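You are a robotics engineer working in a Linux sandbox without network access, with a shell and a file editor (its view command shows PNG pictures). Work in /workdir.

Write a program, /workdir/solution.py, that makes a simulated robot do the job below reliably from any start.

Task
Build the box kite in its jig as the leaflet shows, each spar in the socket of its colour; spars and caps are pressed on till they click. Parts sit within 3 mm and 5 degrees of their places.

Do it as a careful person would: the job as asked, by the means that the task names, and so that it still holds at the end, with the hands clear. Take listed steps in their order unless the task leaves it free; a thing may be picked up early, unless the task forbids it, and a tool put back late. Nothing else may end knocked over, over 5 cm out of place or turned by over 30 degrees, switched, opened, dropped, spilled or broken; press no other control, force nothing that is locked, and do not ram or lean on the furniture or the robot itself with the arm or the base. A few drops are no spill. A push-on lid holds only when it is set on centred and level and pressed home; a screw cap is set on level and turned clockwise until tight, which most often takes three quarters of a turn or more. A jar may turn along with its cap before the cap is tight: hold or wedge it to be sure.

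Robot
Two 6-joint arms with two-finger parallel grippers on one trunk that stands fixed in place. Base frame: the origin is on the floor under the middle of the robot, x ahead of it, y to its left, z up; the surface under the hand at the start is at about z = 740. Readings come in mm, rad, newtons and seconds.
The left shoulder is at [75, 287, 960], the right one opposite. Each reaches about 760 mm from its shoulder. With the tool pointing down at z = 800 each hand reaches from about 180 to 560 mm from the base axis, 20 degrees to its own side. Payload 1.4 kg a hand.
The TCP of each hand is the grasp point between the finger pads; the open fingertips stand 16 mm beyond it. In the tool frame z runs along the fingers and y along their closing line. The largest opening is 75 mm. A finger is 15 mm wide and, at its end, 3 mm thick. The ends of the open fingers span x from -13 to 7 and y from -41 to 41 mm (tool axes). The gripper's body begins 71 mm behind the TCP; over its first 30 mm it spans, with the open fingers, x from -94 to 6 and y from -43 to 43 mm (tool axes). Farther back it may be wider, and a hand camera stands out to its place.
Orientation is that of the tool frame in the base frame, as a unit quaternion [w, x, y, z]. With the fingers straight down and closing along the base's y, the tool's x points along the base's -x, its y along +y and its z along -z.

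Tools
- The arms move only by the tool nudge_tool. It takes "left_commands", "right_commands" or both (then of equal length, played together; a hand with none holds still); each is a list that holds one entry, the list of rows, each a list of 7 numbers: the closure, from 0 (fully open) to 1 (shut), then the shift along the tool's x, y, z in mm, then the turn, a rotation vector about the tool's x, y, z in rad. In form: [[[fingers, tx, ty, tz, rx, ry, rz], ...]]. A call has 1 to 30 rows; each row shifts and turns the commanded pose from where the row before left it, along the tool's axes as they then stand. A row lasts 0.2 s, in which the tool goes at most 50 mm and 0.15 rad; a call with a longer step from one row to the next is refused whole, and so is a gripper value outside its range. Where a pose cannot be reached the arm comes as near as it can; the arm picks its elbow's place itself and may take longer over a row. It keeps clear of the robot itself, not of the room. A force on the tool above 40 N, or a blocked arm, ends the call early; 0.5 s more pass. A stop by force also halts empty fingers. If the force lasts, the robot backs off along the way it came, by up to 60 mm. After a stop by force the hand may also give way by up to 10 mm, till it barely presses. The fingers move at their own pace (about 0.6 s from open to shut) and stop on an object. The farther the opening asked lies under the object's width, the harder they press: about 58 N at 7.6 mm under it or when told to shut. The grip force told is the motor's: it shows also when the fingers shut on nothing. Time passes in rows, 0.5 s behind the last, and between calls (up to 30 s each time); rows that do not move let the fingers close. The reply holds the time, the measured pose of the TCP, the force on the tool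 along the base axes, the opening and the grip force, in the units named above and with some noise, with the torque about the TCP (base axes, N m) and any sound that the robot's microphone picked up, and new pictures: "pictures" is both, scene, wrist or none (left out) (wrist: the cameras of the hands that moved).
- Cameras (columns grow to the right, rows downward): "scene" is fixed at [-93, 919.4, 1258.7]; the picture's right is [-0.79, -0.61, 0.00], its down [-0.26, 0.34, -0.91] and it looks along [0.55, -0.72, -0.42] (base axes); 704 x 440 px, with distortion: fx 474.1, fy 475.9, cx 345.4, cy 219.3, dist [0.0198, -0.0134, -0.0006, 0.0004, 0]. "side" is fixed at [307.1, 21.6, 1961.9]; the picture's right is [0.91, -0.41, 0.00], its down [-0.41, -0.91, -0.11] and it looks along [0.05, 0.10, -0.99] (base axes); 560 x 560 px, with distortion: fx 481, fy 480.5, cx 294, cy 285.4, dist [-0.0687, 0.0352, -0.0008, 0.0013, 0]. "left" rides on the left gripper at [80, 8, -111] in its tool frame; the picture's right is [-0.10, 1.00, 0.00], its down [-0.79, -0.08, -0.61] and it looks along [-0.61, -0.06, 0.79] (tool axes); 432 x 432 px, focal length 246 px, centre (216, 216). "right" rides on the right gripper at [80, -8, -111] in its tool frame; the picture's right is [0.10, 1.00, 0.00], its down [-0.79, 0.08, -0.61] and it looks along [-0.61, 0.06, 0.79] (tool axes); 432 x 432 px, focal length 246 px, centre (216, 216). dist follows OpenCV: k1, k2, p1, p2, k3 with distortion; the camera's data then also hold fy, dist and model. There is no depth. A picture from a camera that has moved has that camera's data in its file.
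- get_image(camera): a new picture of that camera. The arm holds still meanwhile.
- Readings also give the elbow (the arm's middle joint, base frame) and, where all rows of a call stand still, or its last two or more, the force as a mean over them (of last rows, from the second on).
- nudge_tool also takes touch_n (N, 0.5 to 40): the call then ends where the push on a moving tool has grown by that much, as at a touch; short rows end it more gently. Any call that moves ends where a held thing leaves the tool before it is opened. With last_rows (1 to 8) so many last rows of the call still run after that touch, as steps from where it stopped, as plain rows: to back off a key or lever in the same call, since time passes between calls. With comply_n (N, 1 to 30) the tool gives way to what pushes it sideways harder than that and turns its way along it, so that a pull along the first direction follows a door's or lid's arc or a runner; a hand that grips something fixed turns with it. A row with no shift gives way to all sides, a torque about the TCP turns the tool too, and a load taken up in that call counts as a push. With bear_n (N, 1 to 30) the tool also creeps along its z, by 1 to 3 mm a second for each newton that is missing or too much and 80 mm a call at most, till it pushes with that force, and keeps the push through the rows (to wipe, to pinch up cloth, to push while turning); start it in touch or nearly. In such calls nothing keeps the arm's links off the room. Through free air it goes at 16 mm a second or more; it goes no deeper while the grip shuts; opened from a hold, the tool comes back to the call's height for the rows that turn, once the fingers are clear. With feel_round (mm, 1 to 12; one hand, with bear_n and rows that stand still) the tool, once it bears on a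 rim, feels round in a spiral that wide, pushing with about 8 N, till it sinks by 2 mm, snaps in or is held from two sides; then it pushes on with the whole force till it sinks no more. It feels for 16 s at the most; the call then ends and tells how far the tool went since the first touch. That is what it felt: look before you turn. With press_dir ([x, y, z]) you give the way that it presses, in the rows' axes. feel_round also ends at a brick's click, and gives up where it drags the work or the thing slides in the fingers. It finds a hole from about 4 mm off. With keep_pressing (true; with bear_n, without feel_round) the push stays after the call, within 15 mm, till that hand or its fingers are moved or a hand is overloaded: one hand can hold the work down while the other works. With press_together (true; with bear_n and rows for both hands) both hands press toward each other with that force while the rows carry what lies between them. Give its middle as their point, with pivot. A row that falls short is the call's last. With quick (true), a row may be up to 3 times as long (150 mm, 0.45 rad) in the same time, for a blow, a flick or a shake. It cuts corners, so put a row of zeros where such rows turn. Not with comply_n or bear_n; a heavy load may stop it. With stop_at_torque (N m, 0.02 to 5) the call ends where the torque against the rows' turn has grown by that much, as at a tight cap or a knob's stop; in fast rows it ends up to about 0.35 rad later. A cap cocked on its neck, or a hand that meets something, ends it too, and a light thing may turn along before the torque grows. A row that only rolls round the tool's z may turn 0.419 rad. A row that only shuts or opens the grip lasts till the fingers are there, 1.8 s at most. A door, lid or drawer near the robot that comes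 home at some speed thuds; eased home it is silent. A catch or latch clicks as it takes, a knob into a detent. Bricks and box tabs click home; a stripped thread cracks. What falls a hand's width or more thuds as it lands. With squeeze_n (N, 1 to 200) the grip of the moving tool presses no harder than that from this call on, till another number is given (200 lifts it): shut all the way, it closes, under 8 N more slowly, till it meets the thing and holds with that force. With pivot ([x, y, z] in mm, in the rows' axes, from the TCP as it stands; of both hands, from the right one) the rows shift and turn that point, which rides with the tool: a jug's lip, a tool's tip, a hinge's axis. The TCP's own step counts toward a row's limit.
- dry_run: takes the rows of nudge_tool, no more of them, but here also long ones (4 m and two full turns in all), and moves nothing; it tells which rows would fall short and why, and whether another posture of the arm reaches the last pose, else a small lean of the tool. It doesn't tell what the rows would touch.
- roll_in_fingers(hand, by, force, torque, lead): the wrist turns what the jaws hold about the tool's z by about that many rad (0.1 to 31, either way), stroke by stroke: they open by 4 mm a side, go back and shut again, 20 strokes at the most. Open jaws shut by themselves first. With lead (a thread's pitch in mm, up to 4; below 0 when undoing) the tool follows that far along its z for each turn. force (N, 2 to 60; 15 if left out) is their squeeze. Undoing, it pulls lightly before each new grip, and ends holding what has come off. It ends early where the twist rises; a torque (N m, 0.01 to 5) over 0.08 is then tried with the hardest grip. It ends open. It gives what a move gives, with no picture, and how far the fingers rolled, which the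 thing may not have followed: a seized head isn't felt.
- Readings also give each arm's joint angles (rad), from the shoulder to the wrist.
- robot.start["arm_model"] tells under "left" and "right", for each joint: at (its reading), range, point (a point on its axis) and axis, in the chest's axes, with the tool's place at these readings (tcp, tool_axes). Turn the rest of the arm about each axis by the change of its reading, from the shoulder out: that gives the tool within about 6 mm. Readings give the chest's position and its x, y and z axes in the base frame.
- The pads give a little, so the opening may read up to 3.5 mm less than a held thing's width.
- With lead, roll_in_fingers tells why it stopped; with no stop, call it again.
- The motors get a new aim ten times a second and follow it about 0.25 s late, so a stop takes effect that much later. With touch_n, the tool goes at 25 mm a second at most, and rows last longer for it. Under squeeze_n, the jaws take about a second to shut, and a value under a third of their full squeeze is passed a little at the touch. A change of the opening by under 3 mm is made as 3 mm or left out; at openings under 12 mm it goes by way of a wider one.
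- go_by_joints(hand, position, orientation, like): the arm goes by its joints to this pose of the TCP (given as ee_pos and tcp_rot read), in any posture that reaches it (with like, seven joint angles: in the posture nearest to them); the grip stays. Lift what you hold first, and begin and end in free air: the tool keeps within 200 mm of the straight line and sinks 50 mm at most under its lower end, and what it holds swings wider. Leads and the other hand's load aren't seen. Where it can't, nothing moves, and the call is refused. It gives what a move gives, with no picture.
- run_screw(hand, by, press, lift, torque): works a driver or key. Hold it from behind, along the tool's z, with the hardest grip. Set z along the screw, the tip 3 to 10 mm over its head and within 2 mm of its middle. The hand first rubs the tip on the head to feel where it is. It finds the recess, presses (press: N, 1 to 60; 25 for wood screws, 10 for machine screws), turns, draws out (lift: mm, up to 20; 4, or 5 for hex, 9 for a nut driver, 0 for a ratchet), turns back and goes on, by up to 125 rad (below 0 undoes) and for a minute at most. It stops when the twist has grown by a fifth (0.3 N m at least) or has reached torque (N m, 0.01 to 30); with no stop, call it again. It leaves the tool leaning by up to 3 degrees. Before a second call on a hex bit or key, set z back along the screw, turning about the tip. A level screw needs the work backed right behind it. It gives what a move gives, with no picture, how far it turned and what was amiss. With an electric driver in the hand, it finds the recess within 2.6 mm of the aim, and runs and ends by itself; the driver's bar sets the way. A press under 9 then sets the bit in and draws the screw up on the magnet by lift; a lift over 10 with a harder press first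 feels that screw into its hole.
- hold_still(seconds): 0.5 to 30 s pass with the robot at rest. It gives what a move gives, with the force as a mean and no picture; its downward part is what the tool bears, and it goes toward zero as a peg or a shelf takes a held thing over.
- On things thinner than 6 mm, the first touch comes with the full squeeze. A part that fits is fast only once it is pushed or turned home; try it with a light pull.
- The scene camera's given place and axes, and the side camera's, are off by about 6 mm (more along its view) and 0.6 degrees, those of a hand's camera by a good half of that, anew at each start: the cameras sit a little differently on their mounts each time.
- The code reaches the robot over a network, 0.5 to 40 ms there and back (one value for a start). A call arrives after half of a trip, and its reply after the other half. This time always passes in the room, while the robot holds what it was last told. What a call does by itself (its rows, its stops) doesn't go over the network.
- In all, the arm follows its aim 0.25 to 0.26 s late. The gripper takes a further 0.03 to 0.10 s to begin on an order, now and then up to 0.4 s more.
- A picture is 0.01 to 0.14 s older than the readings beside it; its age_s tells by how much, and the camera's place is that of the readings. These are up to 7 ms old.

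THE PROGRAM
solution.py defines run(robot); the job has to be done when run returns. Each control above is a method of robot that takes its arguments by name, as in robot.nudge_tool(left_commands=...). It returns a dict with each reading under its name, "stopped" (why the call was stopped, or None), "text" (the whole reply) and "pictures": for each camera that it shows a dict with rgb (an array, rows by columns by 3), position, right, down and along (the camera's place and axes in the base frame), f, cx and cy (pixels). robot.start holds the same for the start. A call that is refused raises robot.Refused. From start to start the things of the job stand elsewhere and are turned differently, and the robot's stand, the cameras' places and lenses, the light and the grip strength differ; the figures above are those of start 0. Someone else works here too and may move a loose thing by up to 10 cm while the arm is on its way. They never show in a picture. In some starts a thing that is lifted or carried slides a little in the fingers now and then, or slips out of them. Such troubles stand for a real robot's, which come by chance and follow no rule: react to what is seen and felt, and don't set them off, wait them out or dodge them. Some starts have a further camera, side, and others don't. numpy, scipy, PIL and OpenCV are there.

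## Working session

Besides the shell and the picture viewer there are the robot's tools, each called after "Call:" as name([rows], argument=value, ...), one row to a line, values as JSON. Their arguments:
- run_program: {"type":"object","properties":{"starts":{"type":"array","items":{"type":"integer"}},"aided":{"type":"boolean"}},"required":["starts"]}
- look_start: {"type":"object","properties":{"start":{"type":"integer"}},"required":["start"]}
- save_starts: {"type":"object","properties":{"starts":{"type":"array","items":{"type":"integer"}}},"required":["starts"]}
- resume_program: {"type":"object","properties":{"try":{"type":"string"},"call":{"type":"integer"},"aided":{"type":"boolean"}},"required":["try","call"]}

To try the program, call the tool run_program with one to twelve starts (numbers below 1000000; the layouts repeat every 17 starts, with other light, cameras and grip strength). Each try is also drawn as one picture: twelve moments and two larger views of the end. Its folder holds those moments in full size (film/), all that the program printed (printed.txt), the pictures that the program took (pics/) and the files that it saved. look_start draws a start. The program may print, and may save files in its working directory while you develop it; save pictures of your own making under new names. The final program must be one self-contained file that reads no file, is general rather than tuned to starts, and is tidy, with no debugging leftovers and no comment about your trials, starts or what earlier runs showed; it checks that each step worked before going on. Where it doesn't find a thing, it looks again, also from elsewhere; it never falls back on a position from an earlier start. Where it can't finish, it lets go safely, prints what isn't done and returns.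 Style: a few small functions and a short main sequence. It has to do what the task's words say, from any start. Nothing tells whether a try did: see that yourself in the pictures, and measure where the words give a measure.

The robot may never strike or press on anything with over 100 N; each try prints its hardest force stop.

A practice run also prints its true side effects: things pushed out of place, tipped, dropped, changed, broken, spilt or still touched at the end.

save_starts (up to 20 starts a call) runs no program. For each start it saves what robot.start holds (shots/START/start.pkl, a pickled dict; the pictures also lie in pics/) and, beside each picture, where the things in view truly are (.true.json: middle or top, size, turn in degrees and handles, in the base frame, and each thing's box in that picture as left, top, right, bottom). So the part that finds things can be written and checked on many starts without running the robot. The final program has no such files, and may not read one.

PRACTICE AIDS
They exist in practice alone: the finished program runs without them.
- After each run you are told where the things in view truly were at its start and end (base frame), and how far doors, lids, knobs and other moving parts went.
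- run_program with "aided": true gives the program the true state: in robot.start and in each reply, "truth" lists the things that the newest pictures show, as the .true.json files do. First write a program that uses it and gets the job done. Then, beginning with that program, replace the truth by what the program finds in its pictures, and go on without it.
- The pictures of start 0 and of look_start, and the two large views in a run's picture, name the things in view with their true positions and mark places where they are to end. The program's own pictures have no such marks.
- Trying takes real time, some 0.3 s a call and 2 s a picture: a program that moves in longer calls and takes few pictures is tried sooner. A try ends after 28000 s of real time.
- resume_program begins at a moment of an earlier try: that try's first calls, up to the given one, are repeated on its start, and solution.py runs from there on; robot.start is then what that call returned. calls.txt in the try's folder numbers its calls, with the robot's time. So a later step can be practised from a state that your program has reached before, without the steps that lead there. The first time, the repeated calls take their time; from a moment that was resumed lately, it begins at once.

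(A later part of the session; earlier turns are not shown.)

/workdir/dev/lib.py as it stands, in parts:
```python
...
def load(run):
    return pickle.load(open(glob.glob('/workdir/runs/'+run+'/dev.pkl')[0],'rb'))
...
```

```bash
cd /workdir; cat src/45_search.py src/60_bench.py src/65_calibrate.py
```

```text
# ---------------------------------------------------------------- searching the table

MAP_STEP = 3.0
MAP_X, MAP_Y = np.arange(190, 940, MAP_STEP), np.arange(-720, 720, MAP_STEP)


class Evidence:
    """Maps of where, at some height over the table, the views agree on a material.  Known things are left out."""

    def __init__(self, views, known=()):
        self.views, self.maps = views, {}
        self.pictures = {None: [view.past([SHELF, *known]) for view in views]}

    def layers(self, material, height):
        """For each view its likeness to the material, laid out on the map, and how well it sees each place."""
        if material not in self.pictures:
            self.pictures[material] = [likeness(view.tones, material) for view in self.views]
        for view, like, clear in zip(self.views, self.pictures[material], self.pictures[None]):
            plane = inv(view.camera)[:3] @ [[0, MAP_STEP, MAP_X[0]], [MAP_STEP, 0, MAP_Y[0]], [0, 0, height], [0, 0, 1]]
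            lens = np.array([[view.focal, 0, view.centre[0]], [0, view.focal, view.centre[1]], [0, 0, 1]])
            depth = np.float32(plane[2, 0] * np.arange(len(MAP_Y)) + plane[2, 1] * np.arange(len(MAP_X))[:, None]
                               + plane[2, 2])
            like, clear = (cv2.warpPerspective(image, lens @ plane, depth.shape[::-1],
                                               flags=cv2.INTER_LINEAR | cv2.WARP_INVERSE_MAP) for image in (like, clear))
            yield like, clear * (depth > 60) * 400 / np.maximum(depth, 200)

    def map(self, material, height, tolerance):
        key = material, 4 * round(height / 4), tolerance
        if key not in self.maps:
            likes, weights = map(np.array, zip(*self.layers(material, key[1])))
            mean = (likes * weights).sum(0) / (weights.sum(0) + 0.7)
            mean = cv2.GaussianBlur(mean, (0, 0), 0.7) - cv2.blur(mean, (19, 19))
            self.maps[key] = ndimage.maximum_filter(mean, 1 + 2 * int(tolerance / MAP_STEP))
        return self.maps[key]

    def guesses(self, thing, rests, count, tolerance=3.0):
        """The likeliest poses of a thing, each one of the resting poses shifted over the table."""
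        scores = np.zeros((len(rests), len(MAP_X), len(MAP_Y)), np.float32)
        for score, rest in zip(scores, rests):
            for point, material, weight in thing.probes():
                x, y, z = apply(rest, point)[0]
                score += weight * cv2.warpAffine(self.map(material, z, tolerance),
                                                 np.array([[1, 0, -y / MAP_STEP], [0, 1, -x / MAP_STEP]]),
                                                 score.shape[::-1], flags=cv2.INTER_NEAREST)
            score[:] = cv2.GaussianBlur(score, (0, 0), 1)
        best = scores.max(0)
        peaks = np.argwhere((best == ndimage.maximum_filter(best, 9)) & (best > 0.03))
        peaks = sorted(peaks, key=lambda peak: -best[tuple(peak)])[:count]
        return [shift(MAP_X[i], MAP_Y[j]) @ rests[scores[:, i, j].argmax()] for i, j in peaks]


class Clutter:
    """Steep hills over all places that show neither the table nor a known thing, for the arms to keep clear of."""

    name, pose, SLOPE, TOP = 'clutter', np.eye(4), 2.5, TABLE_Z + 270

    def __init__(self, views, known):
        likes, weights = map(np.array, zip(*Evidence(views, known).layers('table', TABLE_Z)))
        strange = (ndimage.uniform_filter(((0.25 - likes) * weights).sum(0), 3) > 0.1) & (MAP_X > 280)[:, None]
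        for cell in [thing for thing in known if 'cell' in thing.name]:
            spots = np.c_[np.argwhere(strange) * MAP_STEP + (MAP_X[0], MAP_Y[0]), [cell.middle[2]] * strange.sum()]
            strange[strange] = cell.distance(spots, 50) > 50          # its colour tints the table round it
        strange = ndimage.binary_opening(ndimage.binary_fill_holes(strange), np.ones((11, 11)))
        inside = ndimage.distance_transform_edt(strange) - ndimage.distance_transform_edt(~strange)
        self.heights = TABLE_Z + 15 + self.SLOPE * MAP_STEP * inside

    def distance(self, points, far):
        cells = (points[:, :2] - (MAP_X[0], MAP_Y[0])).T / MAP_STEP
        over = points[:, 2] - ndimage.map_coordinates(self.heights, cells, order=0, mode='nearest')
        return np.maximum(over / np.hypot(1, self.SLOPE), points[:, 2] - self.TOP)

    def hides(self, eye, points, grow):
        return np.zeros(len(points), bool)
# ---------------------------------------------------------------- moving about the bench

JOINT_REACH = np.array([500, 500, 400, 320, 320, 320.0])       # mm of travel that a rad counts for
RAISED = np.array([0, -0.25, 1.55, 1.3, 0, 0])                  # joint angles with the hand drawn up
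BENT = 0.8                                                     # with a straighter elbow the readings are less true
MARGIN = 18.0                                                  # kept from everything while travelling


def travel_length(a, b):
    return norm((a - b) * JOINT_REACH, axis=-1)


class Bench:
    """The two arms and all that is known of the things round them."""

    def __init__(self, robot):
        self.robot, self.random = robot, np.random.default_rng(1)
        self.arms = [Arm(robot, side) for side in SIDES]
        self.jig = Thing('jig', jig_solids())
        self.parts = ([Part('spar', colour) for colour in CORNERS] + [Part('cell', 'red'), Part('cell', 'yellow')]
                      + [Part(kind) for kind in ['cross'] + 4 * ['tube'] + 4 * ['cap']])
        self.furniture = {}

    def other(self, arm):
        return self.arms[arm is self.arms[0]]

    def scene(self, without=()):
        """Everything whose pose is known."""
        for arm in self.arms:
            if arm.load:
                arm.load.pose = arm.tool @ arm.grip
        return [thing for thing in [TABLE, SHELF, self.jig, *self.parts, *self.furniture.values()]
                if thing.pose is not None and thing not in without]

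    def clearance(self, arm, joints, gap, things):
        """How far the arm stays from itself and from each thing, for rows of joint angles."""
        middles, radii = arm.balls(joints, gap)
        shoulder, elbow = (place(link)[:, None] for link in link_poses(arm.base, joints)[1:3])
        hand = middles[:, radii < 20] - shoulder
        along = np.clip((hand * unit(elbow - shoulder)).sum(-1, keepdims=True), -60, UPPER_ARM)
        gaps = [(norm(hand - along * unit(elbow - shoulder), axis=-1) - radii[radii < 20]).min(1) - 45]
        for thing in things:
            far = np.broadcast_to(radii + 35, middles.shape[:2]).ravel()
            gaps.append((thing.distance(middles.reshape(-1, 3), far).reshape(middles.shape[:2]) - radii).min(1))
        return np.minimum(gaps, 35)

    def part_clearance(self, part, poses, things):
        """For poses of a part, how far it stays from the things."""
        points = apply(poses, part.skin)
        return np.min([thing.distance(points.reshape(-1, 3), 35).reshape(points.shape[:2]).min(1) for thing in things], 0)

    def route(self, arm, start, goal, things, patience):
        """Joint angles to go through in straight lines, found by growing paths from both ends."""
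        def room(joints):
            gaps = self.clearance(arm, joints, max(arm.gap, arm.opening), things).min(0)
            if arm.load:
                poses = link_poses(arm.base, joints)[-1] @ arm.grip
                gaps = np.minimum(gaps, self.part_clearance(arm.load, poses, things + [SHOULDERS]))
            return gaps

        def advance(a, b):
            path = np.linspace(a, b, int(travel_length(a, b) / 12) + 2)
            needed = np.minimum(ends[0] + 0.1 * travel_length(path, start), ends[1] + 0.1 * travel_length(path, goal))
            tight = room(path) < np.minimum(needed, MARGIN)
            return path[tight.argmax() * 2 // 3] if tight.any() else b

        ends, trees = room(np.array([start, goal])) - 3, ([[start]], [[goal]])
        for attempt in range(patience):
            near, far = trees[attempt % 2], trees[1 - attempt % 2]
            path = near[self.random.integers(len(near))]
            if attempt:
                lure = path[-1] + self.random.random() * (RAISED - path[-1]) * (0, 1, 1, 1, 0.5, 0.5)
                lure += self.random.normal(0, 0.5 * self.random.random(), 6)
                path = path + [advance(path[-1], np.clip(lure, JOINT_LOW + 0.1, JOINT_HIGH - 0.1))]
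                if travel_length(path[-1], path[-2]) < 15:
                    continue
                near.append(path)
            rest = min(far, key=lambda other: travel_length(other[-1], path[-1]) * self.random.uniform(1, 2))
            if advance(path[-1], rest[-1]) is rest[-1]:
                stops, short = (rest + path[::-1] if attempt % 2 else path + rest[::-1]), [start]
                while len(stops) > 1:
                    skip = max(k for k in range(1, len(stops)) if k == 1 or advance(stops[0], stops[k]) is stops[k])
                    stops = stops[skip:]
                    short.append(stops[0])
                return short
        raise NoWay('the %s arm finds no free way' % arm.side)

    def travel(self, arm, goal, patience=400):
        """Takes an arm to these joint angles, round everything."""
        other = self.other(arm)
        things = self.scene([arm.load]) + other.body(other.joints, other.gap)
        stops = self.route(arm, arm.joints, goal, things, patience)
        for a, b in zip(stops, stops[1:]):
            arm.glide(eased(a, b, int(travel_length(a, b) / 30) + 3))

    def park(self, arm):
        goal = RAISED + (0.9 * SIDES[arm.side], 0, 0, 0, 0, 0)
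        if travel_length(arm.joints, goal) > 30:
            self.travel(arm, goal)

    def look(self, arm, joints=None):
        """A picture from a hand, after going to these joint angles."""
        if joints is not None:
            self.travel(arm, joints)
        arm.send([arm.command], pictures='wrist')
        self.other(arm).note(arm.reply)
        return View(arm, arm.reply['pictures'][arm.side], self.arms)

    def viewpoints(self, arm, target, distances, roll=0.5, through=(), avoid=()):
        """Random joint angles, clear of everything, from which the hand's camera sees a point; and its places."""
        def spread(low, high):
            return self.random.uniform(low, high, 4000)

        bearing = np.arctan2(*(target - place(arm.base))[1::-1])
        spots = place(arm.mount) + spread(*distances)[:, None] * unit(np.c_[spread(-0.4, -0.2), spread(-0.2, 0.2),
                                                                            spread(1, 1)])
        tools = (shift(*target) @ turn('z', bearing + spread(-1.6, 1.6)) @ turn('y', np.pi - spread(-0.5, 1.4))
                 @ turn('z', spread(-roll, roll)) @ shift(*-spots.T))
        (joints, room), eyes, other = arm.reach(tools), place(tools @ arm.mount), self.other(arm)
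        good, robot = (room > 0.05) & (joints[:, 2] > BENT), other.body(other.joints, other.gap)
        for thing in self.scene(through) + robot:
            good[good] = ~thing.hides(target, eyes[good], 0.5)
        good &= np.cumsum(good) <= 300
        if good.any():
            good[good] = self.clearance(arm, joints[good], OPEN, self.scene([arm.load]) + robot + list(avoid)).min(0) > 25
        if not good.any():
            raise NoWay('the %s hand finds nowhere to look from' % arm.side)
        return joints[good], eyes[good]

    def observe(self, arm, point, count, distances, through=(), others=()):
        """Pictures of a point, from directions that differ from each other and from those of other views."""
        joints, eyes = self.viewpoints(arm, point, distances, 0.9, through)
        merit, views = -norm(eyes - point, axis=1) / 400, []
        for _ in range(count + 5):
            sines = [norm(np.cross(unit(eyes - point), unit(place(view.camera) - point)), axis=1)
                     for view in [*others, *views]]
            worth = merit - travel_length(joints, arm.joints) / 2500 + (np.min(sines, 0) if sines else 0)
            goal = joints[worth.argmax()]
            try:
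                self.travel(arm, goal, patience=40)
                views.append(self.look(arm))
            except NoWay:
                merit -= travel_length(joints, goal) < 350
            if len(views) == count:
                break
        return views
# ---------------------------------------------------------------- learning the arms' errors

# for the left hand: its bearing from the shoulder, its heading, how far out it is, its lean
SURVEY = [(0.7, 0.3, 230, -0.2), (0.4, 0.1, 330, 0.2), (0.2, 1.0, 260, -0.1), (0, 0, 200, -0.15),
          (-0.1, -0.6, 330, 0.15), (-0.5, 0.3, 340, 0.2), (-0.7, -0.7, 240, -0.2), (-1.1, -0.4, 300, -0.2),
          (-0.8, -0.2, 400, 0.3), (-0.7, -1.2, 370, 0.1)]


def survey(bench):
    """Pictures of the whole table, taken from high above its near edge."""
    views = []
    for arm in bench.arms:
        bench.park(bench.other(arm))
        for bearing, heading, out, lean in SURVEY:
            sign = SIDES[arm.side]
            tool = (arm.base @ turn('z', sign * bearing) @ shift(out, 0, 90)
                    @ turn('z', sign * (heading - bearing)) @ turn('y', np.pi - lean))
            views.append(bench.look(arm, np.clip(arm.reach(tool)[0], JOINT_LOW + 0.1, JOINT_HIGH - 0.1)))
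    return views


def calibrate_camera(arm, views):
    """Finds the camera's colour cast and its place on the hand from how it sees the grey fingers."""
    view = copy.copy(next(view for view in views if view.arm is arm))
    view.rgb = np.uint8(np.percentile([each.rgb for each in views if each.arm is arm], 60, axis=0))
    view.lab = cv2.cvtColor(np.float32(view.rgb) / 255, cv2.COLOR_RGB2Lab)
    column, row = view.project(apply(view.tool, (-10, 0, -85)))[0].astype(int)
    grey = view.rgb[row - 30:row + 30, column - 60:column + 60].mean((0, 1))
    arm.cast = grey / grey.mean()
    view.refresh()
    view.robot = []
    fingers = Thing('fingers', [Solid((solid.corners + (0, OPEN / 2, 0)) * (1, sign, 1), 'black')
                                for solid in FINGER.solids for sign in (1, -1)] + PALM.solids, view.tool)
    fit([(fingers, view.camera, (2, 2, 5, 0.004, 0.004, 0.004))], [view], [], reach=24, slack=0.01)
    arm.mount = inv(fingers.pose) @ view.camera
    arm.mount_guess = arm.mount, np.linalg.cholesky(fingers.doubt + np.diag([0.04] * 3 + [1e-6] * 3))


def sight_jig(bench, view, off):
    """The jig, which may be off by so much, as one view alone shows it; or None."""
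    view.refresh()
    guesses = ([bench.jig.pose] if bench.jig.pose is not None else
               Evidence([view]).guesses(bench.jig, shift(z=SOCKET_Z) @ turn('z', np.arange(0, 6.28, 0.08)), 1, 6))
    for guess in guesses:
        jig = bench.jig.at(guess)
        fit([(jig, guess, np.repeat((off, off / 200), 3))], [view], bench.scene([bench.jig]), reach=off, slack=0.1)
        sockets = apply(jig.pose, [(x, y, 2) for x, y in CORNERS.values()])
        if jig.support > 0.5 and view.sees(sockets, bench.scene([bench.jig])).sum() >= 3:
            weights = inv(np.linalg.cholesky(jig.doubt + np.diag([0.06] * 3 + [4e-6] * 3)))
            return view, inv(view.camera) @ jig.pose, weights
    return None


def calibrate_arms(bench, views, off):
    """Finds the errors of both arms, and the jig's pose, with which all views of the jig agree best."""
    sightings = [sighting for sighting in (sight_jig(bench, view, off) for view in views) if sighting]
    if {view.arm for view, _, _ in sightings} != set(bench.arms):
        raise Trouble('the jig is not seen by both hands')
    first = np.median([as_step(view.camera @ seen) for view, seen, _ in sightings], 0) * (1, 1, 0, 0, 0, 1)
    data = [list(map(np.array, zip(*[(*view.stances[arm][:2], seen, weights)
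                                     for view, seen, weights in sightings if view.arm is arm]))) for arm in bench.arms]

    def misfit(values):
        bench.jig.pose = shift(z=SOCKET_Z) @ from_step(first + values[:6] * (50, 50, 0.01, 0.001, 0.001, 0.3))
        errors = [values]
        for arm, own, (readings, plays, seen, weights) in zip(bench.arms, values[7:].reshape(2, 4, 6), data):
            arm.offsets = own[0] * (0.008, 0.01, 0.01, 0.06, 0.03, 0.06)
            arm.base = (shift((WRIST + HAND[2]) * arm.offsets[3], 0, 10 * values[6]) @ arm.given_base
                        @ from_step(own[1] * (4, 3, 3, 0.003, 0.015, 0)))
            arm.sag = SAG * (1 + 0.5 * own[2])
            arm.mount = arm.mount_guess[0] @ from_step(arm.mount_guess[1] @ own[3])
            jigs = link_poses(arm.base, arm.true_joints(readings, plays))[-1] @ arm.mount @ seen
            errors.append(np.einsum('nij,nj->ni', weights, as_step(inv(bench.jig.pose) @ jigs)).ravel())
        return np.concatenate(errors)

    left = misfit(least_squares(misfit, np.zeros(55), loss='soft_l1', f_scale=2, max_nfev=40).x)
    print('cal', [len(d[0]) for d in data], len(views), 'rms', np.sqrt((left[55:]**2).mean()).round(2), np.abs(left).max().round(1), as_step(bench.jig.pose).round(3), [np.degrees(arm.offsets).round(2) for arm in bench.arms])  # dev
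    for view in views:
        view.refresh()


def close_views(bench, arm, count):
    """Pictures of the jig from postures that differ as much as they can."""
    bench.park(bench.other(arm))
    joints, _ = bench.viewpoints(arm, place(bench.jig.pose), (230, 400), roll=1.5)
    chosen = [arm.joints]
    for _ in range(count):
        chosen.append(joints[np.min([travel_length(joints, each) for each in chosen], 0).argmax()])
    views, chosen = [], chosen[1:]
    while chosen:
        views.append(bench.look(arm, chosen.pop(travel_length(np.array(chosen), arm.joints).argmin())))
    return views
```

```bash
cd /workdir; cat src/70_find.py src/75_planning.py dev/xh.py dev/x4.py dev/x2.py dev/tail.py dev/build.sh
```

```text
# ---------------------------------------------------------------- finding things

def resting_poses(part, fallen):
    """The ways in which a part stands in its place in the kit, or else lies on the table, over the origin."""
    def lying(count):
        return (shift(z=TABLE_Z + part.high[0] + 2) @ turn('z', np.linspace(0, 2 * np.pi, count, endpoint=False))
                @ turn('y', np.pi / 2) @ shift(z=-part.height / 2))

    if part.kind in ('cell', 'cross'):
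        return shift(z=TABLE_Z) @ turn('z', np.linspace(0, np.pi / 2, 24, endpoint=False))
    if part.kind == 'cap':
        return lying(1)
    return lying({'spar': 150, 'tube': 30}[part.kind]) if fallen else shift(z=[TABLE_Z + 8])


def nearest_views(bench, part, views, count):
    points = apply(part.pose, [point for point, _, _ in part.probes()])
    worth = [view.sees(points, bench.scene([part])).mean() / norm(place(view.camera) - part.middle) for view in views]
    return [views[k] for k in np.argsort(worth)[::-1][:count] if worth[k] > 0]


def refine(bench, part, views, off=4.0):
    """Fits a resting part, which may be off by so much, to the views."""
    tilt, yaw = {'spar': (0.04, 0.04), 'tube': (0.04, 0.1), 'cap': (0.15, 0.4)}.get(part.kind, (0.002, 0.06))
    part.support = 0.0
    if views:
        fit([(part, shift(*part.middle), (off, off, off / 3, tilt, tilt, yaw))], views, bench.scene(), reach=3 + off)


def orient_cap(bench, cap, views):
    """Fits a cap whose place is roughly known, whichever way it lies or stands."""
    middle, tries = cap.middle, []
    for yaw, tilt in [(yaw, 1.8) for yaw in np.arange(6) * np.pi / 3] + [(0, 0), (0, np.pi)]:
        cap.pose = shift(*middle) @ turn('z', yaw) @ turn('y', tilt) @ shift(z=-cap.height / 2)
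        refine(bench, cap, views, 3.0)
        tries.append((cap.support, cap.pose))
    cap.support, cap.pose = max(tries, key=lambda each: each[0])


def find(bench, parts, evidence, fallen=False):
    """Gives poses to as many of these like parts as the evidence shows."""
    scout, found = copy.copy(parts[0]), []
    solid = bench.scene([TABLE, bench.furniture.get('rack'), bench.furniture.get('board')])
    for pose in evidence.guesses(scout, resting_poses(scout, fallen), 40, 6 if scout.kind == 'spar' else 3):
        scout.pose = pose
        if len(found) < len(parts) + 3 and bench.part_clearance(scout, pose[None], solid)[0] > -3:
            views = nearest_views(bench, scout, evidence.views, 6)
            (orient_cap if scout.kind == 'cap' else refine)(bench, scout, views)
            found.append((scout.support * len(views) / (len(views) + 0.5), scout.pose, scout.middle))

    for support, pose, middle in sorted(found, key=lambda each: -each[0]):
        missing = [part for part in parts if part.pose is None]
        if missing and support > 0.5 and all(part.pose is None or norm(part.middle - middle) > 12 for part in parts):
            missing[0].pose = pose


def find_holder(bench, name, solids, parts, views):
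    """Adds the stand in which these parts stand in a row to the furniture."""
    feet = np.array([place(part.pose)[:2] for part in parts if part.pose is not None and part.pose[2, 2] > 0.9])
    if len(feet) > 1:
        along = np.linalg.svd(feet - feet.mean(0))[2][0]
        tries = [Thing(name, solids, shift(*feet.mean(0), TABLE_Z) @ turn('z', yaw - np.arctan2(*along)))
                 for yaw in (0, np.pi)]
        for holder in tries:
            fit([(holder, holder.pose, (4, 4, 0.5, 0.001, 0.001, 0.05))], views, bench.scene([bench.furniture.get(name)]))
        bench.furniture[name] = max(tries, key=lambda holder: holder.support)


def find_loose_parts(bench, views, kinds=tuple(KINDS)):
    """Looks in the views for all parts of these kinds whose pose isn't known."""
    evidence = Evidence(views)
    for fallen, name in itertools.product((False, True), dict.fromkeys(part.name for part in bench.parts)):
        missing = [part for part in bench.parts if part.name == name and part.kind in kinds and part.pose is None]
        if missing and (not fallen or missing[0].kind in ('spar', 'tube')):
            find(bench, missing, evidence, fallen)


def take_stock(bench, views):
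    """Finds the parts, their stands and whatever else is on the table."""
    find_loose_parts(bench, views, ('spar', 'cell', 'cross', 'tube'))
    for name, solids, kind in (('rack', rack_solids(), 'spar'), ('board', board_solids(), 'tube')):
        find_holder(bench, name, solids, [part for part in bench.parts if part.kind == kind], views)
    bench.furniture['clutter'] = Clutter(views, bench.scene([TABLE]))
    find_loose_parts(bench, views)
# ---------------------------------------------------------------- choosing how to hold a part

OPENINGS = {'spar': 30.0, 'cell': 24.0, 'tube': 34.0, 'cross': 30.0, 'cap': 32.0}
LIFTS = {'spar': 62.0, 'cell': 30.0, 'tube': 30.0, 'cross': 30.0, 'cap': 25.0}
HOVER, STAND_OFF = 25.0, 45.0
# the point on the part (x, y, z), the hand's heading and lean there, how far that point lies beyond the TCP
GRIPS = {
    'spar': (0, 0, (246, 220, 190, 150), 0, np.radians(range(20, 111, 10)), 4),
    'cell': (65, (-25, 0, 25), 58, (-np.pi / 2, np.pi / 2), np.radians(range(-20, 61, 10)), 4),
    'tube': (0, 0, 50, 0, np.radians(range(0, 111, 10)), 7),
    'cross': ((30, 45), 0, 8, (0, np.pi), np.radians(range(-20, 46, 5)), 9),
    'cap': (0, 0, 11, 0, np.radians(range(0, 131, 10)), 9)}


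def grips(part):
    """The tool's poses, in the part's frame, with which the part can be held."""
    x, y, z, heading, lean, depth = grid(*GRIPS[part.kind])
    return (turn('z', np.pi / 4 * (part.kind == 'cross')) @ shift(x, y, z) @ turn('z', heading)
            @ turn('y', np.pi - lean) @ shift(z=-depth))


def symmetries(part):
    """The turns that leave a part as it is."""
    return turn('z', QUARTERS if part.kind in ('cell', 'cross') else np.radians(range(0, 360, 10)))


def awkwardness(bench, arm, stages, gap, things):
    """How near each of many moves comes to joint limits and things; infinite if it can't be made.

    The stages are arrays of tool poses, one for each stage of the moves.
    """
    joints, room = arm.reach(np.array(stages))
    costs = (np.clip(1 - room / 0.25, 0, 1)**2 + 3 * np.maximum(BENT - joints[..., 2], 0)).max(0)
    costs[room.min(0) < 0.02] = np.inf
    for stage in joints:
        left = np.isfinite(costs)
        if left.any():
            gaps = bench.clearance(arm, stage[left], gap, things)
            costs[left] += np.where(gaps.min(0) > -0.5, (np.clip(1 - gaps / 15, 0, 1)**2).sum(0), np.inf)
    return costs


def pick_costs(bench, arm, part, tools):
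    stages = [tools, tools @ shift(z=-STAND_OFF / 2), tools @ shift(z=-STAND_OFF)]
    return (awkwardness(bench, arm, stages, OPENINGS[part.kind], bench.scene())
            + awkwardness(bench, arm, [shift(z=LIFTS[part.kind]) @ tools], OPENINGS[part.kind], bench.scene([part])))


def place_costs(bench, arm, part, poses, holds):
    """The cost of setting a part down in each of the poses, which differ by its symmetries, held in each way."""
    tools = poses[:, None] @ holds
    stages = [tools, tools @ shift(z=-STAND_OFF)]
    things = bench.scene([part])
    return (awkwardness(bench, arm, stages, OPENINGS[part.kind], things + [part.at(poses[0])])
            + awkwardness(bench, arm, [shift(z=HOVER + 20) @ tools], OPENINGS[part.kind], things))
def lean_of(T): return np.degrees(np.arccos(-T[2,2])).round()
def st(T): return (as_step(T)*[1,1,1,57.3,57.3,57.3]).round(1)
def plan(b,part,seat,extra=lambda H:0,arms=None):
    H=grips(part);S=symmetries(part);best=[]
    for a in arms or b.arms:
        pk=pick_costs(b,a,part,part.pose@S[:,None]@H);ok=np.isfinite(pk.min(0))
        if not ok.any(): continue
        pl=place_costs(b,a,part,seat@S,H[ok]);c=pk.min(0)[ok]+pl.min(0)+extra(H[ok]);k=c.argmin()
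        best.append((c[k],a,S[pk[:,ok][:,k].argmin()],H[ok][k],S[pl[:,k].argmin()]))
    c,a,s,h,s2=min(best,key=lambda x:x[0]);print('plan',part.name,round(c,2),a.side,place(h),lean_of(h));part.pose=part.pose@s
    return a,h,s2
def pick(b,a,part,h,**o):
    b.park(b.other(a));a.opening=OPENINGS[part.kind]
    v=b.look(a,a.reach(part.pose@h@shift(z=-STAND_OFF))[0]);p0=part.pose
    fit([(part,shift(*part.middle),(2,2,1,.01,.01,.01))],[v],b.scene(),reach=6);print('relook',st(inv(p0)@part.pose),part.support,part.sighted)
    a.move(part.pose@h,5);print('at',st(inv(part.pose@h)@a.tool));a.fingers(0,**o);print('gap',a.gap,a.reply[a.side+'_finger_force'],st(inv(part.pose@h)@a.tool))
    a.load,a.grip=part,inv(a.tool)@part.pose;a.move(shift(z=LIFTS[part.kind])@a.tool)
def watch(b,a,point,target,through):
    o=b.other(a);o.opening=OPEN;part=a.load
    V=[b.look(a)];return V+b.observe(o,point,2,(200,340),through,V)
def measure(b,a,V,target,name=''):
    part=a.load;sc=b.scene([target]);t=target.at(target.pose);g0=a.grip
    fit([(part,a.tool,(2,1,2,.01,.03,.01)),(t,t.pose,(1,1,1,.002,.002,.004))],V,sc+[t],reach=10,slack=1.0)
    print('measure',name,'grip',st(inv(a.tool)@part.pose@inv(g0)),round(part.support,2),part.sighted,'target',st(inv(target.pose)@t.pose),round(t.support,2),'rel',st(inv(t.pose)@part.pose)[:3])
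    a.grip=inv(a.tool)@part.pose;return t.pose
def show(a,goal,tag):
    r=a.reply;print(tag,(place(a.tool)-place(goal)).round(1),st(inv(goal)@a.tool)[3:],r[a.side+'_wrist_force'],r.get(a.side+'_mean force'),a.gap)
def press(a):
    q=a.aim;ok=False
    for f in range(4,33,4):
        t=a.follow([q]*4,np.outer(f-np.array([3,2,1,0]),(0,0,-1)))
        if 'snap' in t or 'click' in t: ok=True;break
    print('press',f,ok,a.reply[a.side+'_wrist_force'],(place(a.tool)-place(link_poses(a.base,q)[-1])).round(1))
    a.follow([q]*8,np.outer(np.linspace(f,1,9)[1:],(0,0,-1)));return ok
def tr(word): print([(t['name'][:6],t['centre'],t.get('tilt')) for t in DEV.get('truth',[]) if word in t['name']])
def lean_of(T): return np.degrees(np.arccos(-T[2,2])).round()
def st(T): return (as_step(T)*[1,1,1,57.3,57.3,57.3]).round(1)
def plan(b,part,seat,extra=lambda H:0,arms=None):
    H=grips(part);S=symmetries(part);best=[]
    for a in arms or b.arms:
        pk=pick_costs(b,a,part,part.pose@S[:,None]@H);ok=np.isfinite(pk.min(0))
        if not ok.any(): continue
        pl=place_costs(b,a,part,seat@S,H[ok]);c=pk.min(0)[ok]+pl.min(0)+extra(H[ok]);k=c.argmin()
        best.append((c[k],a,S[pk[:,ok][:,k].argmin()],H[ok][k],S[pl[:,k].argmin()]))
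    c,a,s,h,s2=min(best,key=lambda x:x[0]);print('plan',part.name,round(c,2),a.side,place(h),lean_of(h));part.pose=part.pose@s
    return a,h,s2
def pick(b,a,part,h,**o):
    b.park(b.other(a));a.opening=OPENINGS[part.kind]
    v=b.look(a,a.reach(part.pose@h@shift(z=-STAND_OFF))[0]);p0=part.pose
    fit([(part,shift(*part.middle),(2,2,1,.01,.01,.01))],[v],b.scene(),reach=6);print('relook',st(inv(p0)@part.pose),part.support,part.sighted)
    a.move(part.pose@h,5);print('at',st(inv(part.pose@h)@a.tool));a.fingers(0,**o);print('gap',a.gap,a.reply[a.side+'_finger_force'],st(inv(part.pose@h)@a.tool))
    a.load,a.grip=part,inv(a.tool)@part.pose;a.move(shift(z=LIFTS[part.kind])@a.tool)
def watch(b,a,point,target,through):
    o=b.other(a);o.opening=OPEN;part=a.load
    V=[b.look(a)];return V+b.observe(o,point,2,(200,340),through,V)
def measure(b,a,V,target,name=''):
    part=a.load;sc=b.scene([target]);t=target.at(target.pose);g0=a.grip
    fit([(part,a.tool,(2,1,2,.01,.03,.01)),(t,t.pose,(1,1,1,.002,.002,.004))],V,sc+[t],reach=10,slack=1.0)
    print('measure',name,'grip',st(inv(a.tool)@part.pose@inv(g0)),round(part.support,2),part.sighted,'target',st(inv(target.pose)@t.pose),round(t.support,2),'rel',st(inv(t.pose)@part.pose)[:3])
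    a.grip=inv(a.tool)@part.pose;return t.pose
def show(a,goal,tag):
    r=a.reply;print(tag,(place(a.tool)-place(goal)).round(1),st(inv(goal)@a.tool)[3:],r[a.side+'_wrist_force'],r.get(a.side+'_mean force'),a.gap)
def press(a):
    q=a.aim;ok=False
    for f in range(4,33,4):
        t=a.follow([q]*4,np.outer(f-np.array([3,2,1,0]),(0,0,-1)))
        if 'snap' in t or 'click' in t: ok=True;break
    print('press',f,ok,a.reply[a.side+'_wrist_force'],(place(a.tool)-place(link_poses(a.base,q)[-1])).round(1))
    a.follow([q]*8,np.outer(np.linspace(f,1,9)[1:],(0,0,-1)));return ok
def tr(word): print([(t['name'][:6],t['centre'],t.get('tilt')) for t in DEV.get('truth',[]) if word in t['name']])
def run(robot):
    b=resume(robot,'017_start0','cal2')
    for part in [b.parts[k] for k in (1,0,2,3)]:
        rel=shift(*CORNERS[part.colour],-SOCKET_DEPTH)
        a,h,s=plan(b,part,b.jig.pose@rel,lambda H:np.arccos(-H[:,2,2]));pick(b,a,part,h)
        seat=b.jig.pose@rel@s
        b.travel(a,a.reach(shift(z=50)@seat@inv(a.grip))[0]);a.move(shift(z=35)@seat@inv(a.grip),4)
        V=watch(b,a,place(seat)+(0,0,26),b.jig,[part]);seat=measure(b,a,V,b.jig)@rel@s
        goal=seat@inv(a.grip);a.move(shift(z=32)@goal,2);a.home_in(shift(z=20)@goal,place(a.grip))
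        a.follow(a.line(goal,2));show(a,goal,'in');b.park(b.other(a));press(a)
        a.fingers(25);a.load=None;part.pose=b.jig.pose@rel;a.move(a.tool@shift(z=-45));b.look(a);tr('spar')
    mark('spars')
    b.park(a);print(a.trim*1000,a.friction*1000);r=a.reading;a.rest();print((a.reading-r)*1000,a.reply['text'][-300:])
    for k in range(4):
        b.observe(a,place(b.jig.pose)+(0,0,200),1,(200,400));print(a.trim*1000,a.friction*1000);b.park(a)
def run(robot):
    b=Bench(robot)
    views=survey(b)
    for a in b.arms: calibrate_camera(a,views)
    calibrate_arms(b,views,10); calibrate_arms(b,views,5)
    take_stock(b,views)
    for a in b.arms[::-1]: views+=close_views(b,a,8)
    calibrate_arms(b,views,6);calibrate_arms(b,views,3)
    for p in b.parts:
        if p.pose is not None: refine(b,p,nearest_views(b,p,views,8))
    take_stock(b,views[:20])
    print([None if p.pose is None else round(float(p.support),2) for p in b.parts])
    mark('cal2',views)


# ======== DEV TAIL
import pickle, time, sys, traceback, os
np.set_printoptions(precision=2, suppress=True, linewidth=200)
DEV = dict(calls=[], fits=[], rgbs=[], marks={}, base=0)
class Spy:
    def __init__(s, robot): s._r = robot; s.start = robot.start; s.Refused = robot.Refused
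    def __getattr__(s, name):
        def call(**kw):
            r = getattr(s._r, name)(**kw)
            DEV['calls'].append((name, kw, {k: v for k, v in r.items() if k != 'pictures'}))
            if 'truth' in r and r.get('pictures'): DEV['truth'] = r['truth']
            extra = [l for l in r['text'].split('\n') if not l.startswith(('t:', 'left_', 'right_', 'chest', 'left joints', 'right joints'))]
            if extra and name != 'get_image': print('  [%d]' % (DEV['base'] + len(DEV['calls'])), ' | '.join(extra)[:300])
            return r
        return call
def rec_view(v):
    if not hasattr(v, 'id') or DEV['rgbs'][v.id] is not v.rgb: v.id = len(DEV['rgbs']); DEV['rgbs'].append(v.rgb)
    return dict(id=v.id, side=v.arm.side, stances={a.side: s for a, s in v.stances.items()})
ARM_KEYS = 'base mount offsets sag friction cast trim play drag aim opening grip command reading gap mount_guess'.split()
def rec_bench(b):
    return dict(arms=[dict({k: getattr(a, k, None) for k in ARM_KEYS}, load=b.parts.index(a.load) if a.load else None) for a in b.arms], jig=b.jig.pose,
                parts=[{k: v for k, v in vars(p).items() if k not in ('solids', 'skin', 'low', 'high', 'height')} for p in b.parts],
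                furniture={k: t.heights if k == 'clutter' else (t.name, [(s.corners, s.material) for s in t.solids], t.pose) for k, t in b.furniture.items()}, call=DEV['base'] + len(DEV['calls']))
def load_bench(b, d):
    for a, x in zip(b.arms, d['arms']):
        vars(a).update(x); a.load = None if x['load'] is None else b.parts[x['load']]
    b.jig.pose = d['jig']
    for p, x in zip(b.parts, d['parts']): vars(p).update(x)
    b.furniture = {}
    for k, x in d['furniture'].items():
        if k == 'clutter': b.furniture[k] = Clutter.__new__(Clutter); b.furniture[k].heights = x
        else: b.furniture[k] = Thing(x[0], [Solid(*s) for s in x[1]], x[2])
def mark(name, views=()):
    DEV['marks'][name] = dict(bench=rec_bench(DEV['bench']), views=[rec_view(v) for v in views])
    print('MARK', name, 'call', DEV['base'] + len(DEV['calls']), 'wall %.0f cpu %.0f' % (time.time() - DEV['t0'], time.process_time()))
_fit = fit
def fit(doubts, views, scene, reach=8.0, slack=0.7):
    who = sys._getframe(1).f_code.co_name; b = DEV['bench']
    def ident(t): return b.parts.index(t) if t in b.parts else t.name
    rec = dict(who=who, bench=rec_bench(b), views=[rec_view(v) for v in views], reach=reach, slack=slack, scene=[ident(t) for t in scene], doubts=[(ident(t), t.pose, f, s) for t, f, s in doubts])
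    _fit(doubts, views, scene, reach, slack)
    rec['out'] = [(t.pose, t.support, t.sighted) for t, _, _ in doubts]; DEV['fits'].append(rec)
_init = Bench.__init__
def _binit(s, robot): _init(s, robot); DEV['bench'] = s
Bench.__init__ = _binit
def resume(robot, run, name):
    d = pickle.load(open('/workdir/runs/%s/marks.pkl' % run, 'rb'))[name]['bench']
    if 'arm_model' not in robot.start: robot.start['arm_model'] = {s: dict(at=robot.start[s + '_joint angles']) for s in SIDES}
    b = Bench(robot); load_bench(b, d); DEV['base'] = d['call']; return b
_run = run
def run(robot):
    DEV['t0'] = time.time(); DEV['truth0'] = robot.start.get('truth')
    try: _run(Spy(robot))
    except Exception: traceback.print_exc(file=sys.stdout)
    finally:
        mark('end'); DEV.pop('bench'); pickle.dump(DEV['marks'], open('marks.pkl', 'wb')); pickle.dump(DEV, open('dev.pkl', 'wb'))
#!/bin/bash
# build.sh [experiment.py]  -> dev solution;  build.sh final -> clean solution
cd /workdir
python3 - "$1" <<'P'
import glob,sys
x=sys.argv[1]
fs=sorted(glob.glob('src/[0-9]*.py'))
s='\n\n'.join(open(f).read() for f in fs)
if x!='final':
    if x: s+='\n\n'+open('dev/'+x).read()
    s+=open('dev/tail.py').read()
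else: s=''.join(l for l in s.splitlines(True) if not l.rstrip().endswith('# dev'))
compile(s,'solution.py','exec');open('solution.py','w').write(s);print(len(s.splitlines()),'lines')
P
```

```bash
cd /workdir; cat dev/lib.py dev/vf.py dev/ed.py; tail -15 runs/020_start0/calls.txt; tail -30 runs/020_start0/printed.txt
```

```text
import glob,pickle,sys,time,json,os
for _f in sorted(glob.glob('/workdir/src/[0-8]*.py')): exec(compile(open(_f).read(),_f,'exec'))
np.set_printoptions(precision=2,suppress=True,linewidth=200)
class Fake:
    def __init__(s,start): s.start=start
def draw(view,things,z=2,scene=(),crop=None,flip=True,size=None):
    pts=[]
    for t in things:
        eye=place(view.camera);P=t.outline(eye)[0]
        if not len(P): continue
        P=P[~t.hides(eye,P,-.15)];ok=view.sees(P+1.5*unit(eye-P),[o for o in scene if o is not t and o.name!=t.name])
        pts+=[(u,o) for u,o in zip(view.project(P),ok)]
    x0,y0,w=0,0,432
    if crop is not None:
        c=view.project(crop[0])[0];w=crop[1];x0,y0=c[0]-w/2,c[1]-w/2
    if size: z=size/w
    n=int(round(w*z))
    im=cv2.warpAffine(view.rgb,np.array([[z,0,(.5-x0)*z-.5],[0,z,(.5-y0)*z-.5]]),(n,n),flags=cv2.INTER_CUBIC)
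    for u,o in pts:
        if abs(u).max()<3000: cv2.circle(im,tuple(int(round(v)) for v in (u-(x0,y0)+.5)*z-.5),0 if z<3 else 1,(0,255,255) if o else (255,0,255),-1)
    return im[::-1,::-1].copy() if flip else im
def sheet(ims,name,cols=4):
    ims=list(ims);ims+=[ims[0]*0]*(-len(ims)%cols)
    cv2.imwrite('/workdir/pics/'+name+'.png',np.vstack([np.hstack(ims[i:i+cols]) for i in range(0,len(ims),cols)])[...,::-1])
def marks(view,thing,scene,reach=2.0,slide=(0,0),least=.3):
    P,n,o,s=view.edges(thing,[t for t in scene if t is not thing],reach,slide)
    if not len(P): return P,n,np.zeros(0,int)
    w=s*np.exp(-.5*(o/reach)**2);i=w.argmax(1);r=np.arange(len(P));k=w[r,i]>least
    q=view.project(P)+o[r,i][:,None]*n;L=apply(inv(thing.pose),P)
    return P[k],q[k],np.array([abs(x.distance(L)) for x in thing.solids]).argmin(0)[k]
def hull_gap(uv,q):
    h=uv[cv2.convexHull(uv.astype(np.float32),returnPoints=False)[:,0]];e=np.roll(h,-1,0)-h;k=norm(e,axis=1)>1e-3;h,e=h[k],e[k];n=unit(e[:,::-1]*(1,-1));n*=np.sign(((h-h.mean(0))*n).sum(1))[:,None]
    return (q@n.T-(h*n).sum(1)).max(1)
def outline_gap(view,corners,pose,q,idx):
    r=np.zeros(len(q))
    for k in set(idx): r[idx==k]=hull_gap(view.project(apply(pose,corners[k])),q[idx==k])
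    return r
_t=open('/workdir/dev/tail.py').read()
exec(_t[_t.index('def load_bench'):_t.index('def mark(')])
START=pickle.load(open('/workdir/shots/0/start.pkl','rb'))
def load(run):
    return pickle.load(open(glob.glob('/workdir/runs/'+run+'/dev.pkl')[0],'rb'))
def rebuild(D,rec):
    b=Bench(Fake(START));load_bench(b,rec['bench']);V=[]
    for r in rec['views']:
        a=b.arms[r['side']=='right'];v=View(a,dict(rgb=D['rgbs'][r['id']],f=245.6,cx=216,cy=216),b.arms)
        v.stances={x:r['stances'][x.side] for x in b.arms};v.refresh();v.id=r['id'];V.append(v)
    return b,V
def label(im,t):
    im=np.ascontiguousarray(im);cv2.putText(im,str(t),(4,18),0,.55,(0,0,0),3);cv2.putText(im,str(t),(4,18),0,.55,(255,255,0),1);return im
def truth(s):
    out={}
    for f in glob.glob(f'/workdir/shots/{s%17}/pics/*.true.json'):
        for t in json.load(open(f))['things']: out[t['name'],tuple(t['centre'])]=t
    return list(out.values())
JIGS={0:(420,115),2:(420,65),4:(470,65),9:(420,15),7:(520,115),13:(470,65)}
def true_pose(t,kind):
    return shift(*t['centre'])@turn('z',np.radians(t['yaw']))@turn('y',np.radians(t['tilt'])*(kind=='cap'))@shift(z=-HEIGHTS[kind]/2)
def set_truth(b,st):
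    W=b.jig.pose@inv(shift(*JIGS[st%17],770));used=[]
    for t in truth(st):
        for p in b.parts:
            if p not in used and all(w in t['name'] for w in p.name.split()) and 'foot' not in t['name'] and ('end' in t['name'] or p.kind!='cap') and('spacer' in t['name'] or p.kind!='tube'):
                p.pose=W@true_pose(t,p.kind);p.true=t;used.append(p);break
# vf.py run who [indices] : sheet of fits
from lib import *
D=load(sys.argv[1]);F=[f for f in D['fits'] if f['who'] in sys.argv[2].split(',')]
idx=[int(i) for i in sys.argv[3].split(',')] if len(sys.argv)>3 else [];w=int(sys.argv[4]) if len(sys.argv)>4 else 432
if not idx: print([(i,f['bench']['call'],f['doubts'][0][0],round(float(f['out'][0][1]),2)) for i,f in enumerate(F)])
ims=[]
for i in idx:
    f=F[i];b,V=rebuild(D,f)
    def get(k): return b.parts[k] if isinstance(k,int) else next(t for t in [b.jig,TABLE,SHELF,*b.parts,*b.furniture.values()] if t.name==k)
    T=[get(d[0]).at(o[0]) for d,o in zip(f['doubts'],f['out'])];sc=[t for t in b.scene() if t.name not in [x.name for x in T]]+T
    for v in V: ims.append(label(draw(v,T,scene=sc,size=600,crop=None if w==432 else (apply(T[0].pose,(0,0,min(30,T[0].high[2]/2)))[0],w)),'%d %s %.2f'%(i,v.arm.side,f['out'][0][1])))
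if ims: sheet(ims[:9],'c1',min(3,len(ims)))
import glob
def sub(f,*pairs):
    p=glob.glob('/workdir/src/'+f+'*.py')[0] if not f.startswith('/') else f
    s=open(p).read()
    for a,b in zip(pairs[::2],pairs[1::2]):
        if isinstance(a,tuple):
            i=s.index(a[0]);j=s.index(a[1],i) if a[1] else len(s);s=s[:i]+b+s[j:]
        else:
            assert s.count(a)==1,(s.count(a),a);s=s.replace(a,b)
    open(p,'w').write(s)
152 451.9 s nudge_tool
153 453.2 s nudge_tool
154 454.4 s nudge_tool
155 455.5 s nudge_tool
156 456.6 s nudge_tool
157 459.6 s nudge_tool
158 460.9 s nudge_tool
159 462.2 s nudge_tool
160 463.5 s nudge_tool
161 464.9 s nudge_tool
162 466.4 s nudge_tool
163 467.7 s nudge_tool
164 469.0 s nudge_tool
165 470.8 s nudge_tool
166 471.5 s go_by_joints
at [ 0.9 -0.3 -1.5  0.  -0.  -0.2]
gap 4.3 58.3 [-1.4  0.7 -0.6 -0.1 -0.2 -0.1]
measure  grip [ 0.9  0.8  3.2  0.1 -1.4 -0. ] 0.96 103 target [ 0.  0. -0. -0. -0.  0.] 0.0 rel [ 71.8 -64.   12.6]
0.5 1.9 1.9 0.5 in [ 2.   0.3 14. ] [-0.6 -1.6  0.9] [3.4, 4.0, 5.3] None 4.7
  [165] stops so far: 1 | stopped in row 4 (right hand): the arm was blocked; the commanded pose is now the measured one
STOP stopped in row 4 (right hand): the arm was blocked; the commanded pose is now the measured one ht_finger_force: 57.7
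right_joint angles: [0.81, 0.656, 0.0, 1.082, 0.71, 2.168, 0.574]
right_elbow: [185.1, -169.0, 1168.9]
right joints allow a turn about the tool's z of: [1.396, -2.618]
chest position: [-0.0, -0.0, 959.9]
chest axes: [[1.0, 0.0, 0.0], [0.0, 1.0, 0.0], [0.0, 0.0, 1.0]]
stops so far: 1
stopped in row 4 (right hand): the arm was blocked; the commanded pose is now the measured one
  [166] stops so far: 1
Traceback (most recent call last):
  File "solution.py", line 1193, in run
    try: _run(Spy(robot))
         ~~~~^^^^^^^^^^^^
  File "solution.py", line 1133, in run
    a.follow(a.line(goal,2));show(a,goal,'in');b.park(b.other(a));press(a)
                                                                  ~~~~~^^^
  File "solution.py", line 1119, in press
    t=a.follow([q]*4,np.outer(f-np.array([3,2,1,0]),(0,0,-1)))
  File "solution.py", line 639, in follow
    return self.send(self.told_pose(np.clip(commands, JOINT_LOW, JOINT_HIGH)), **options)
           ~~~~~~~~~^^^^^^^^^^^^^^^^^^^^^^^^^^^^^^^^^^^^^^^^^^^^^^^^^^^^^^^^^^^^^^^^^^^^^
  File "solution.py", line 700, in send
    raise Trouble('the %s arm was stopped' % self.side)
<run_path>.Trouble: the right arm was stopped
MARK end call 166 wall 233 cpu 36
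```

View /workdir/start0/pics/000_scene.png

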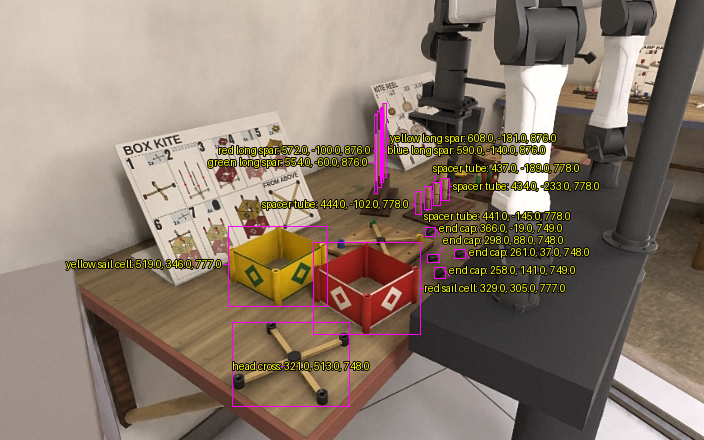

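```bash
cd /workdir/dev; cat > d1.py <<'E'
from lib import *
D=load('020_start0')
for i,(n,kw,r) in enumerate(D['calls']):
    k=i+83
    if k>=155:
        rows=np.array(kw.get('right_commands',[[[0]*7]])[0])
        print(k,n,list(kw)[0],len(rows),rows[:,1:].sum(0).round(3),r['right_ee_pos'],r['right_wrist_force'],r['stopped'])
E
python3 d1.py; cat ../runs/020_start0/printed.txt | head -30
```

```text
155 nudge_tool right_commands 3 [ 1.42  1.56  0.23 -0.01 -0.   -0.  ] [484.4, 43.8, 997.0] [3.9, 4.1, 2.0] None
156 nudge_tool right_commands 3 [ 1.44  1.47  0.24 -0.01  0.   -0.  ] [483.7, 44.1, 995.2] [1.6, 2.4, -0.2] None
157 nudge_tool right_commands 12 [17.02  1.13 15.69  0.01  0.    0.01] [486.3, 45.3, 989.2] [3.4, 4.0, 5.3] None
158 nudge_tool right_commands 4 [27.54 -5.19 10.74  0.03  0.08 -0.05] [485.4, 45.3, 988.3] [0.9, 1.4, 6.2] None
159 nudge_tool right_commands 4 [26.77 -4.9  11.02  0.03  0.08 -0.05] [484.7, 45.2, 987.1] [-2.0, -2.5, 9.2] None
160 nudge_tool right_commands 4 [25.97 -4.63 11.25  0.03  0.08 -0.05] [484.1, 45.2, 986.1] [1.5, 1.0, 14.7] None
161 nudge_tool right_commands 4 [25.14 -4.39 11.44  0.03  0.08 -0.04] [483.3, 44.5, 984.6] [-2.2, -3.8, 15.5] None
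162 nudge_tool right_commands 4 [24.3  -4.17 11.57  0.03  0.08 -0.04] [482.6, 43.9, 981.6] [-2.2, -3.4, 21.2] None
163 nudge_tool right_commands 4 [23.45 -3.97 11.64  0.03  0.08 -0.04] [482.2, 43.3, 975.8] [0.8, -1.2, 23.6] None
164 nudge_tool right_commands 4 [22.58 -3.79 11.67  0.03  0.08 -0.04] [481.9, 43.2, 974.9] [-3.0, -4.7, 26.6] None
165 nudge_tool right_commands 4 [21.71 -3.63 11.64  0.03  0.08 -0.04] [491.5, 45.6, 990.1] [-1.3, -2.5, 0.4] stopped in row 4 (right hand): the arm was blocked; the commanded pose is now the measured one
166 go_by_joints hand 1 [0 0 0 0 0 0] [490.6, 44.1, 989.7] [-6.7, -7.4, -4.3] None
plan blue spar 1.23 right [ -3.46   0.   222.  ] 60.0
relook [ 1.   0.6 -1.1  0.1  0.  -0. ] 0.8362361059381553 147
at [ 1.5  0.1  0.2 -0.3 -0.   0. ]
gap 4.7 58.1 [ 1.3 -0.2  0.3  0.1 -0.1  0.2]
measure  grip [-1.2  0.2 -2.3 -0.1  0.7  0.2] 0.87 413 target [-0.2  0.1 -0.5 -0.1  0.   0.1] 0.79 rel [64.5 61.1 22.2]
2.5 0.5 0.3 in [ 3.3  4.2 14.6] [ 0.1 -2.7 -0.5] [3.0, 2.0, 6.5] None 4.7
  [109] heard: snap
press 12 True [0.9, 0.6, 13.4] [-0.4 -0.  -5.9]
[('red lo', [571.0, -100.0, 876.0], 2), ('yellow', [607.0, -180.0, 876.0], 2), ('green ', [553.0, -60.0, 876.0], 2), ('blue l', [484.0, 180.0, 881.0], 0)]
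plan red spar 1.04 right [ -3.06   0.   248.57] 50.0
relook [ 1.5  1.   0.1 -0.1  0.4 -0. ] 0.8919100555647486 145
at [ 0.6  0.9  0.4  0.  -0.1 -0. ]
gap 4.0 57.7 [-2.3  0.8  1.4  0.1 -0.5  0. ]
measure  grip [ 3.3  0.4 -4.3  0.  -0.4  0.3] 0.85 394 target [-0.7  0.5 -0.9 -0.   0.   0. ] 0.69 rel [-66.4  62.5  17.3]
3.0 2.3 4.3 0.7 in [-0.3 -0.3  1.3] [-0.1 -0.1 -0.2] [5.3, 6.1, 2.3] None 4.0
  [137] heard: snap
press 12 True [1.8, 2.3, 12.6] [-1.6 -2.5 -3.9]
[('red lo', [354.0, 180.0, 881.0], 0), ('yellow', [607.0, -180.0, 876.0], 2), ('green ', [553.0, -60.0, 876.0], 2), ('blue l', [484.0, 180.0, 881.0], 0)]
plan green spar 1.04 right [ -3.06   0.   222.57] 50.0
relook [ 2.   0.5  1.2 -0.1  0.3 -0. ] 0.8462556167489574 167
at [ 0.9 -0.3 -1.5  0.  -0.  -0.2]
gap 4.3 58.3 [-1.4  0.7 -0.6 -0.1 -0.2 -0.1]
measure  grip [ 0.9  0.8  3.2  0.1 -1.4 -0. ] 0.96 103 target [ 0.  0. -0. -0. -0.  0.] 0.0 rel [ 71.8 -64.   12.6]
0.5 1.9 1.9 0.5 in [ 2.   0.3 14. ] [-0.6 -1.6  0.9] [3.4, 4.0, 5.3] None 4.7
  [165] stops so far: 1 | stopped in row 4 (right hand): the arm was blocked; the commanded pose is now the measured one
STOP stopped in row 4 (right hand): the arm was blocked; the commanded pose is now the measured one ht_finger_force: 57.7
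right_joint angles: [0.81, 0.656, 0.0, 1.082, 0.71, 2.168, 0.574]
right_elbow: [185.1, -169.0, 1168.9]
right joints allow a turn about the tool's z of: [1.396, -2.618]
chest position: [-0.0, -0.0, 959.9]
```

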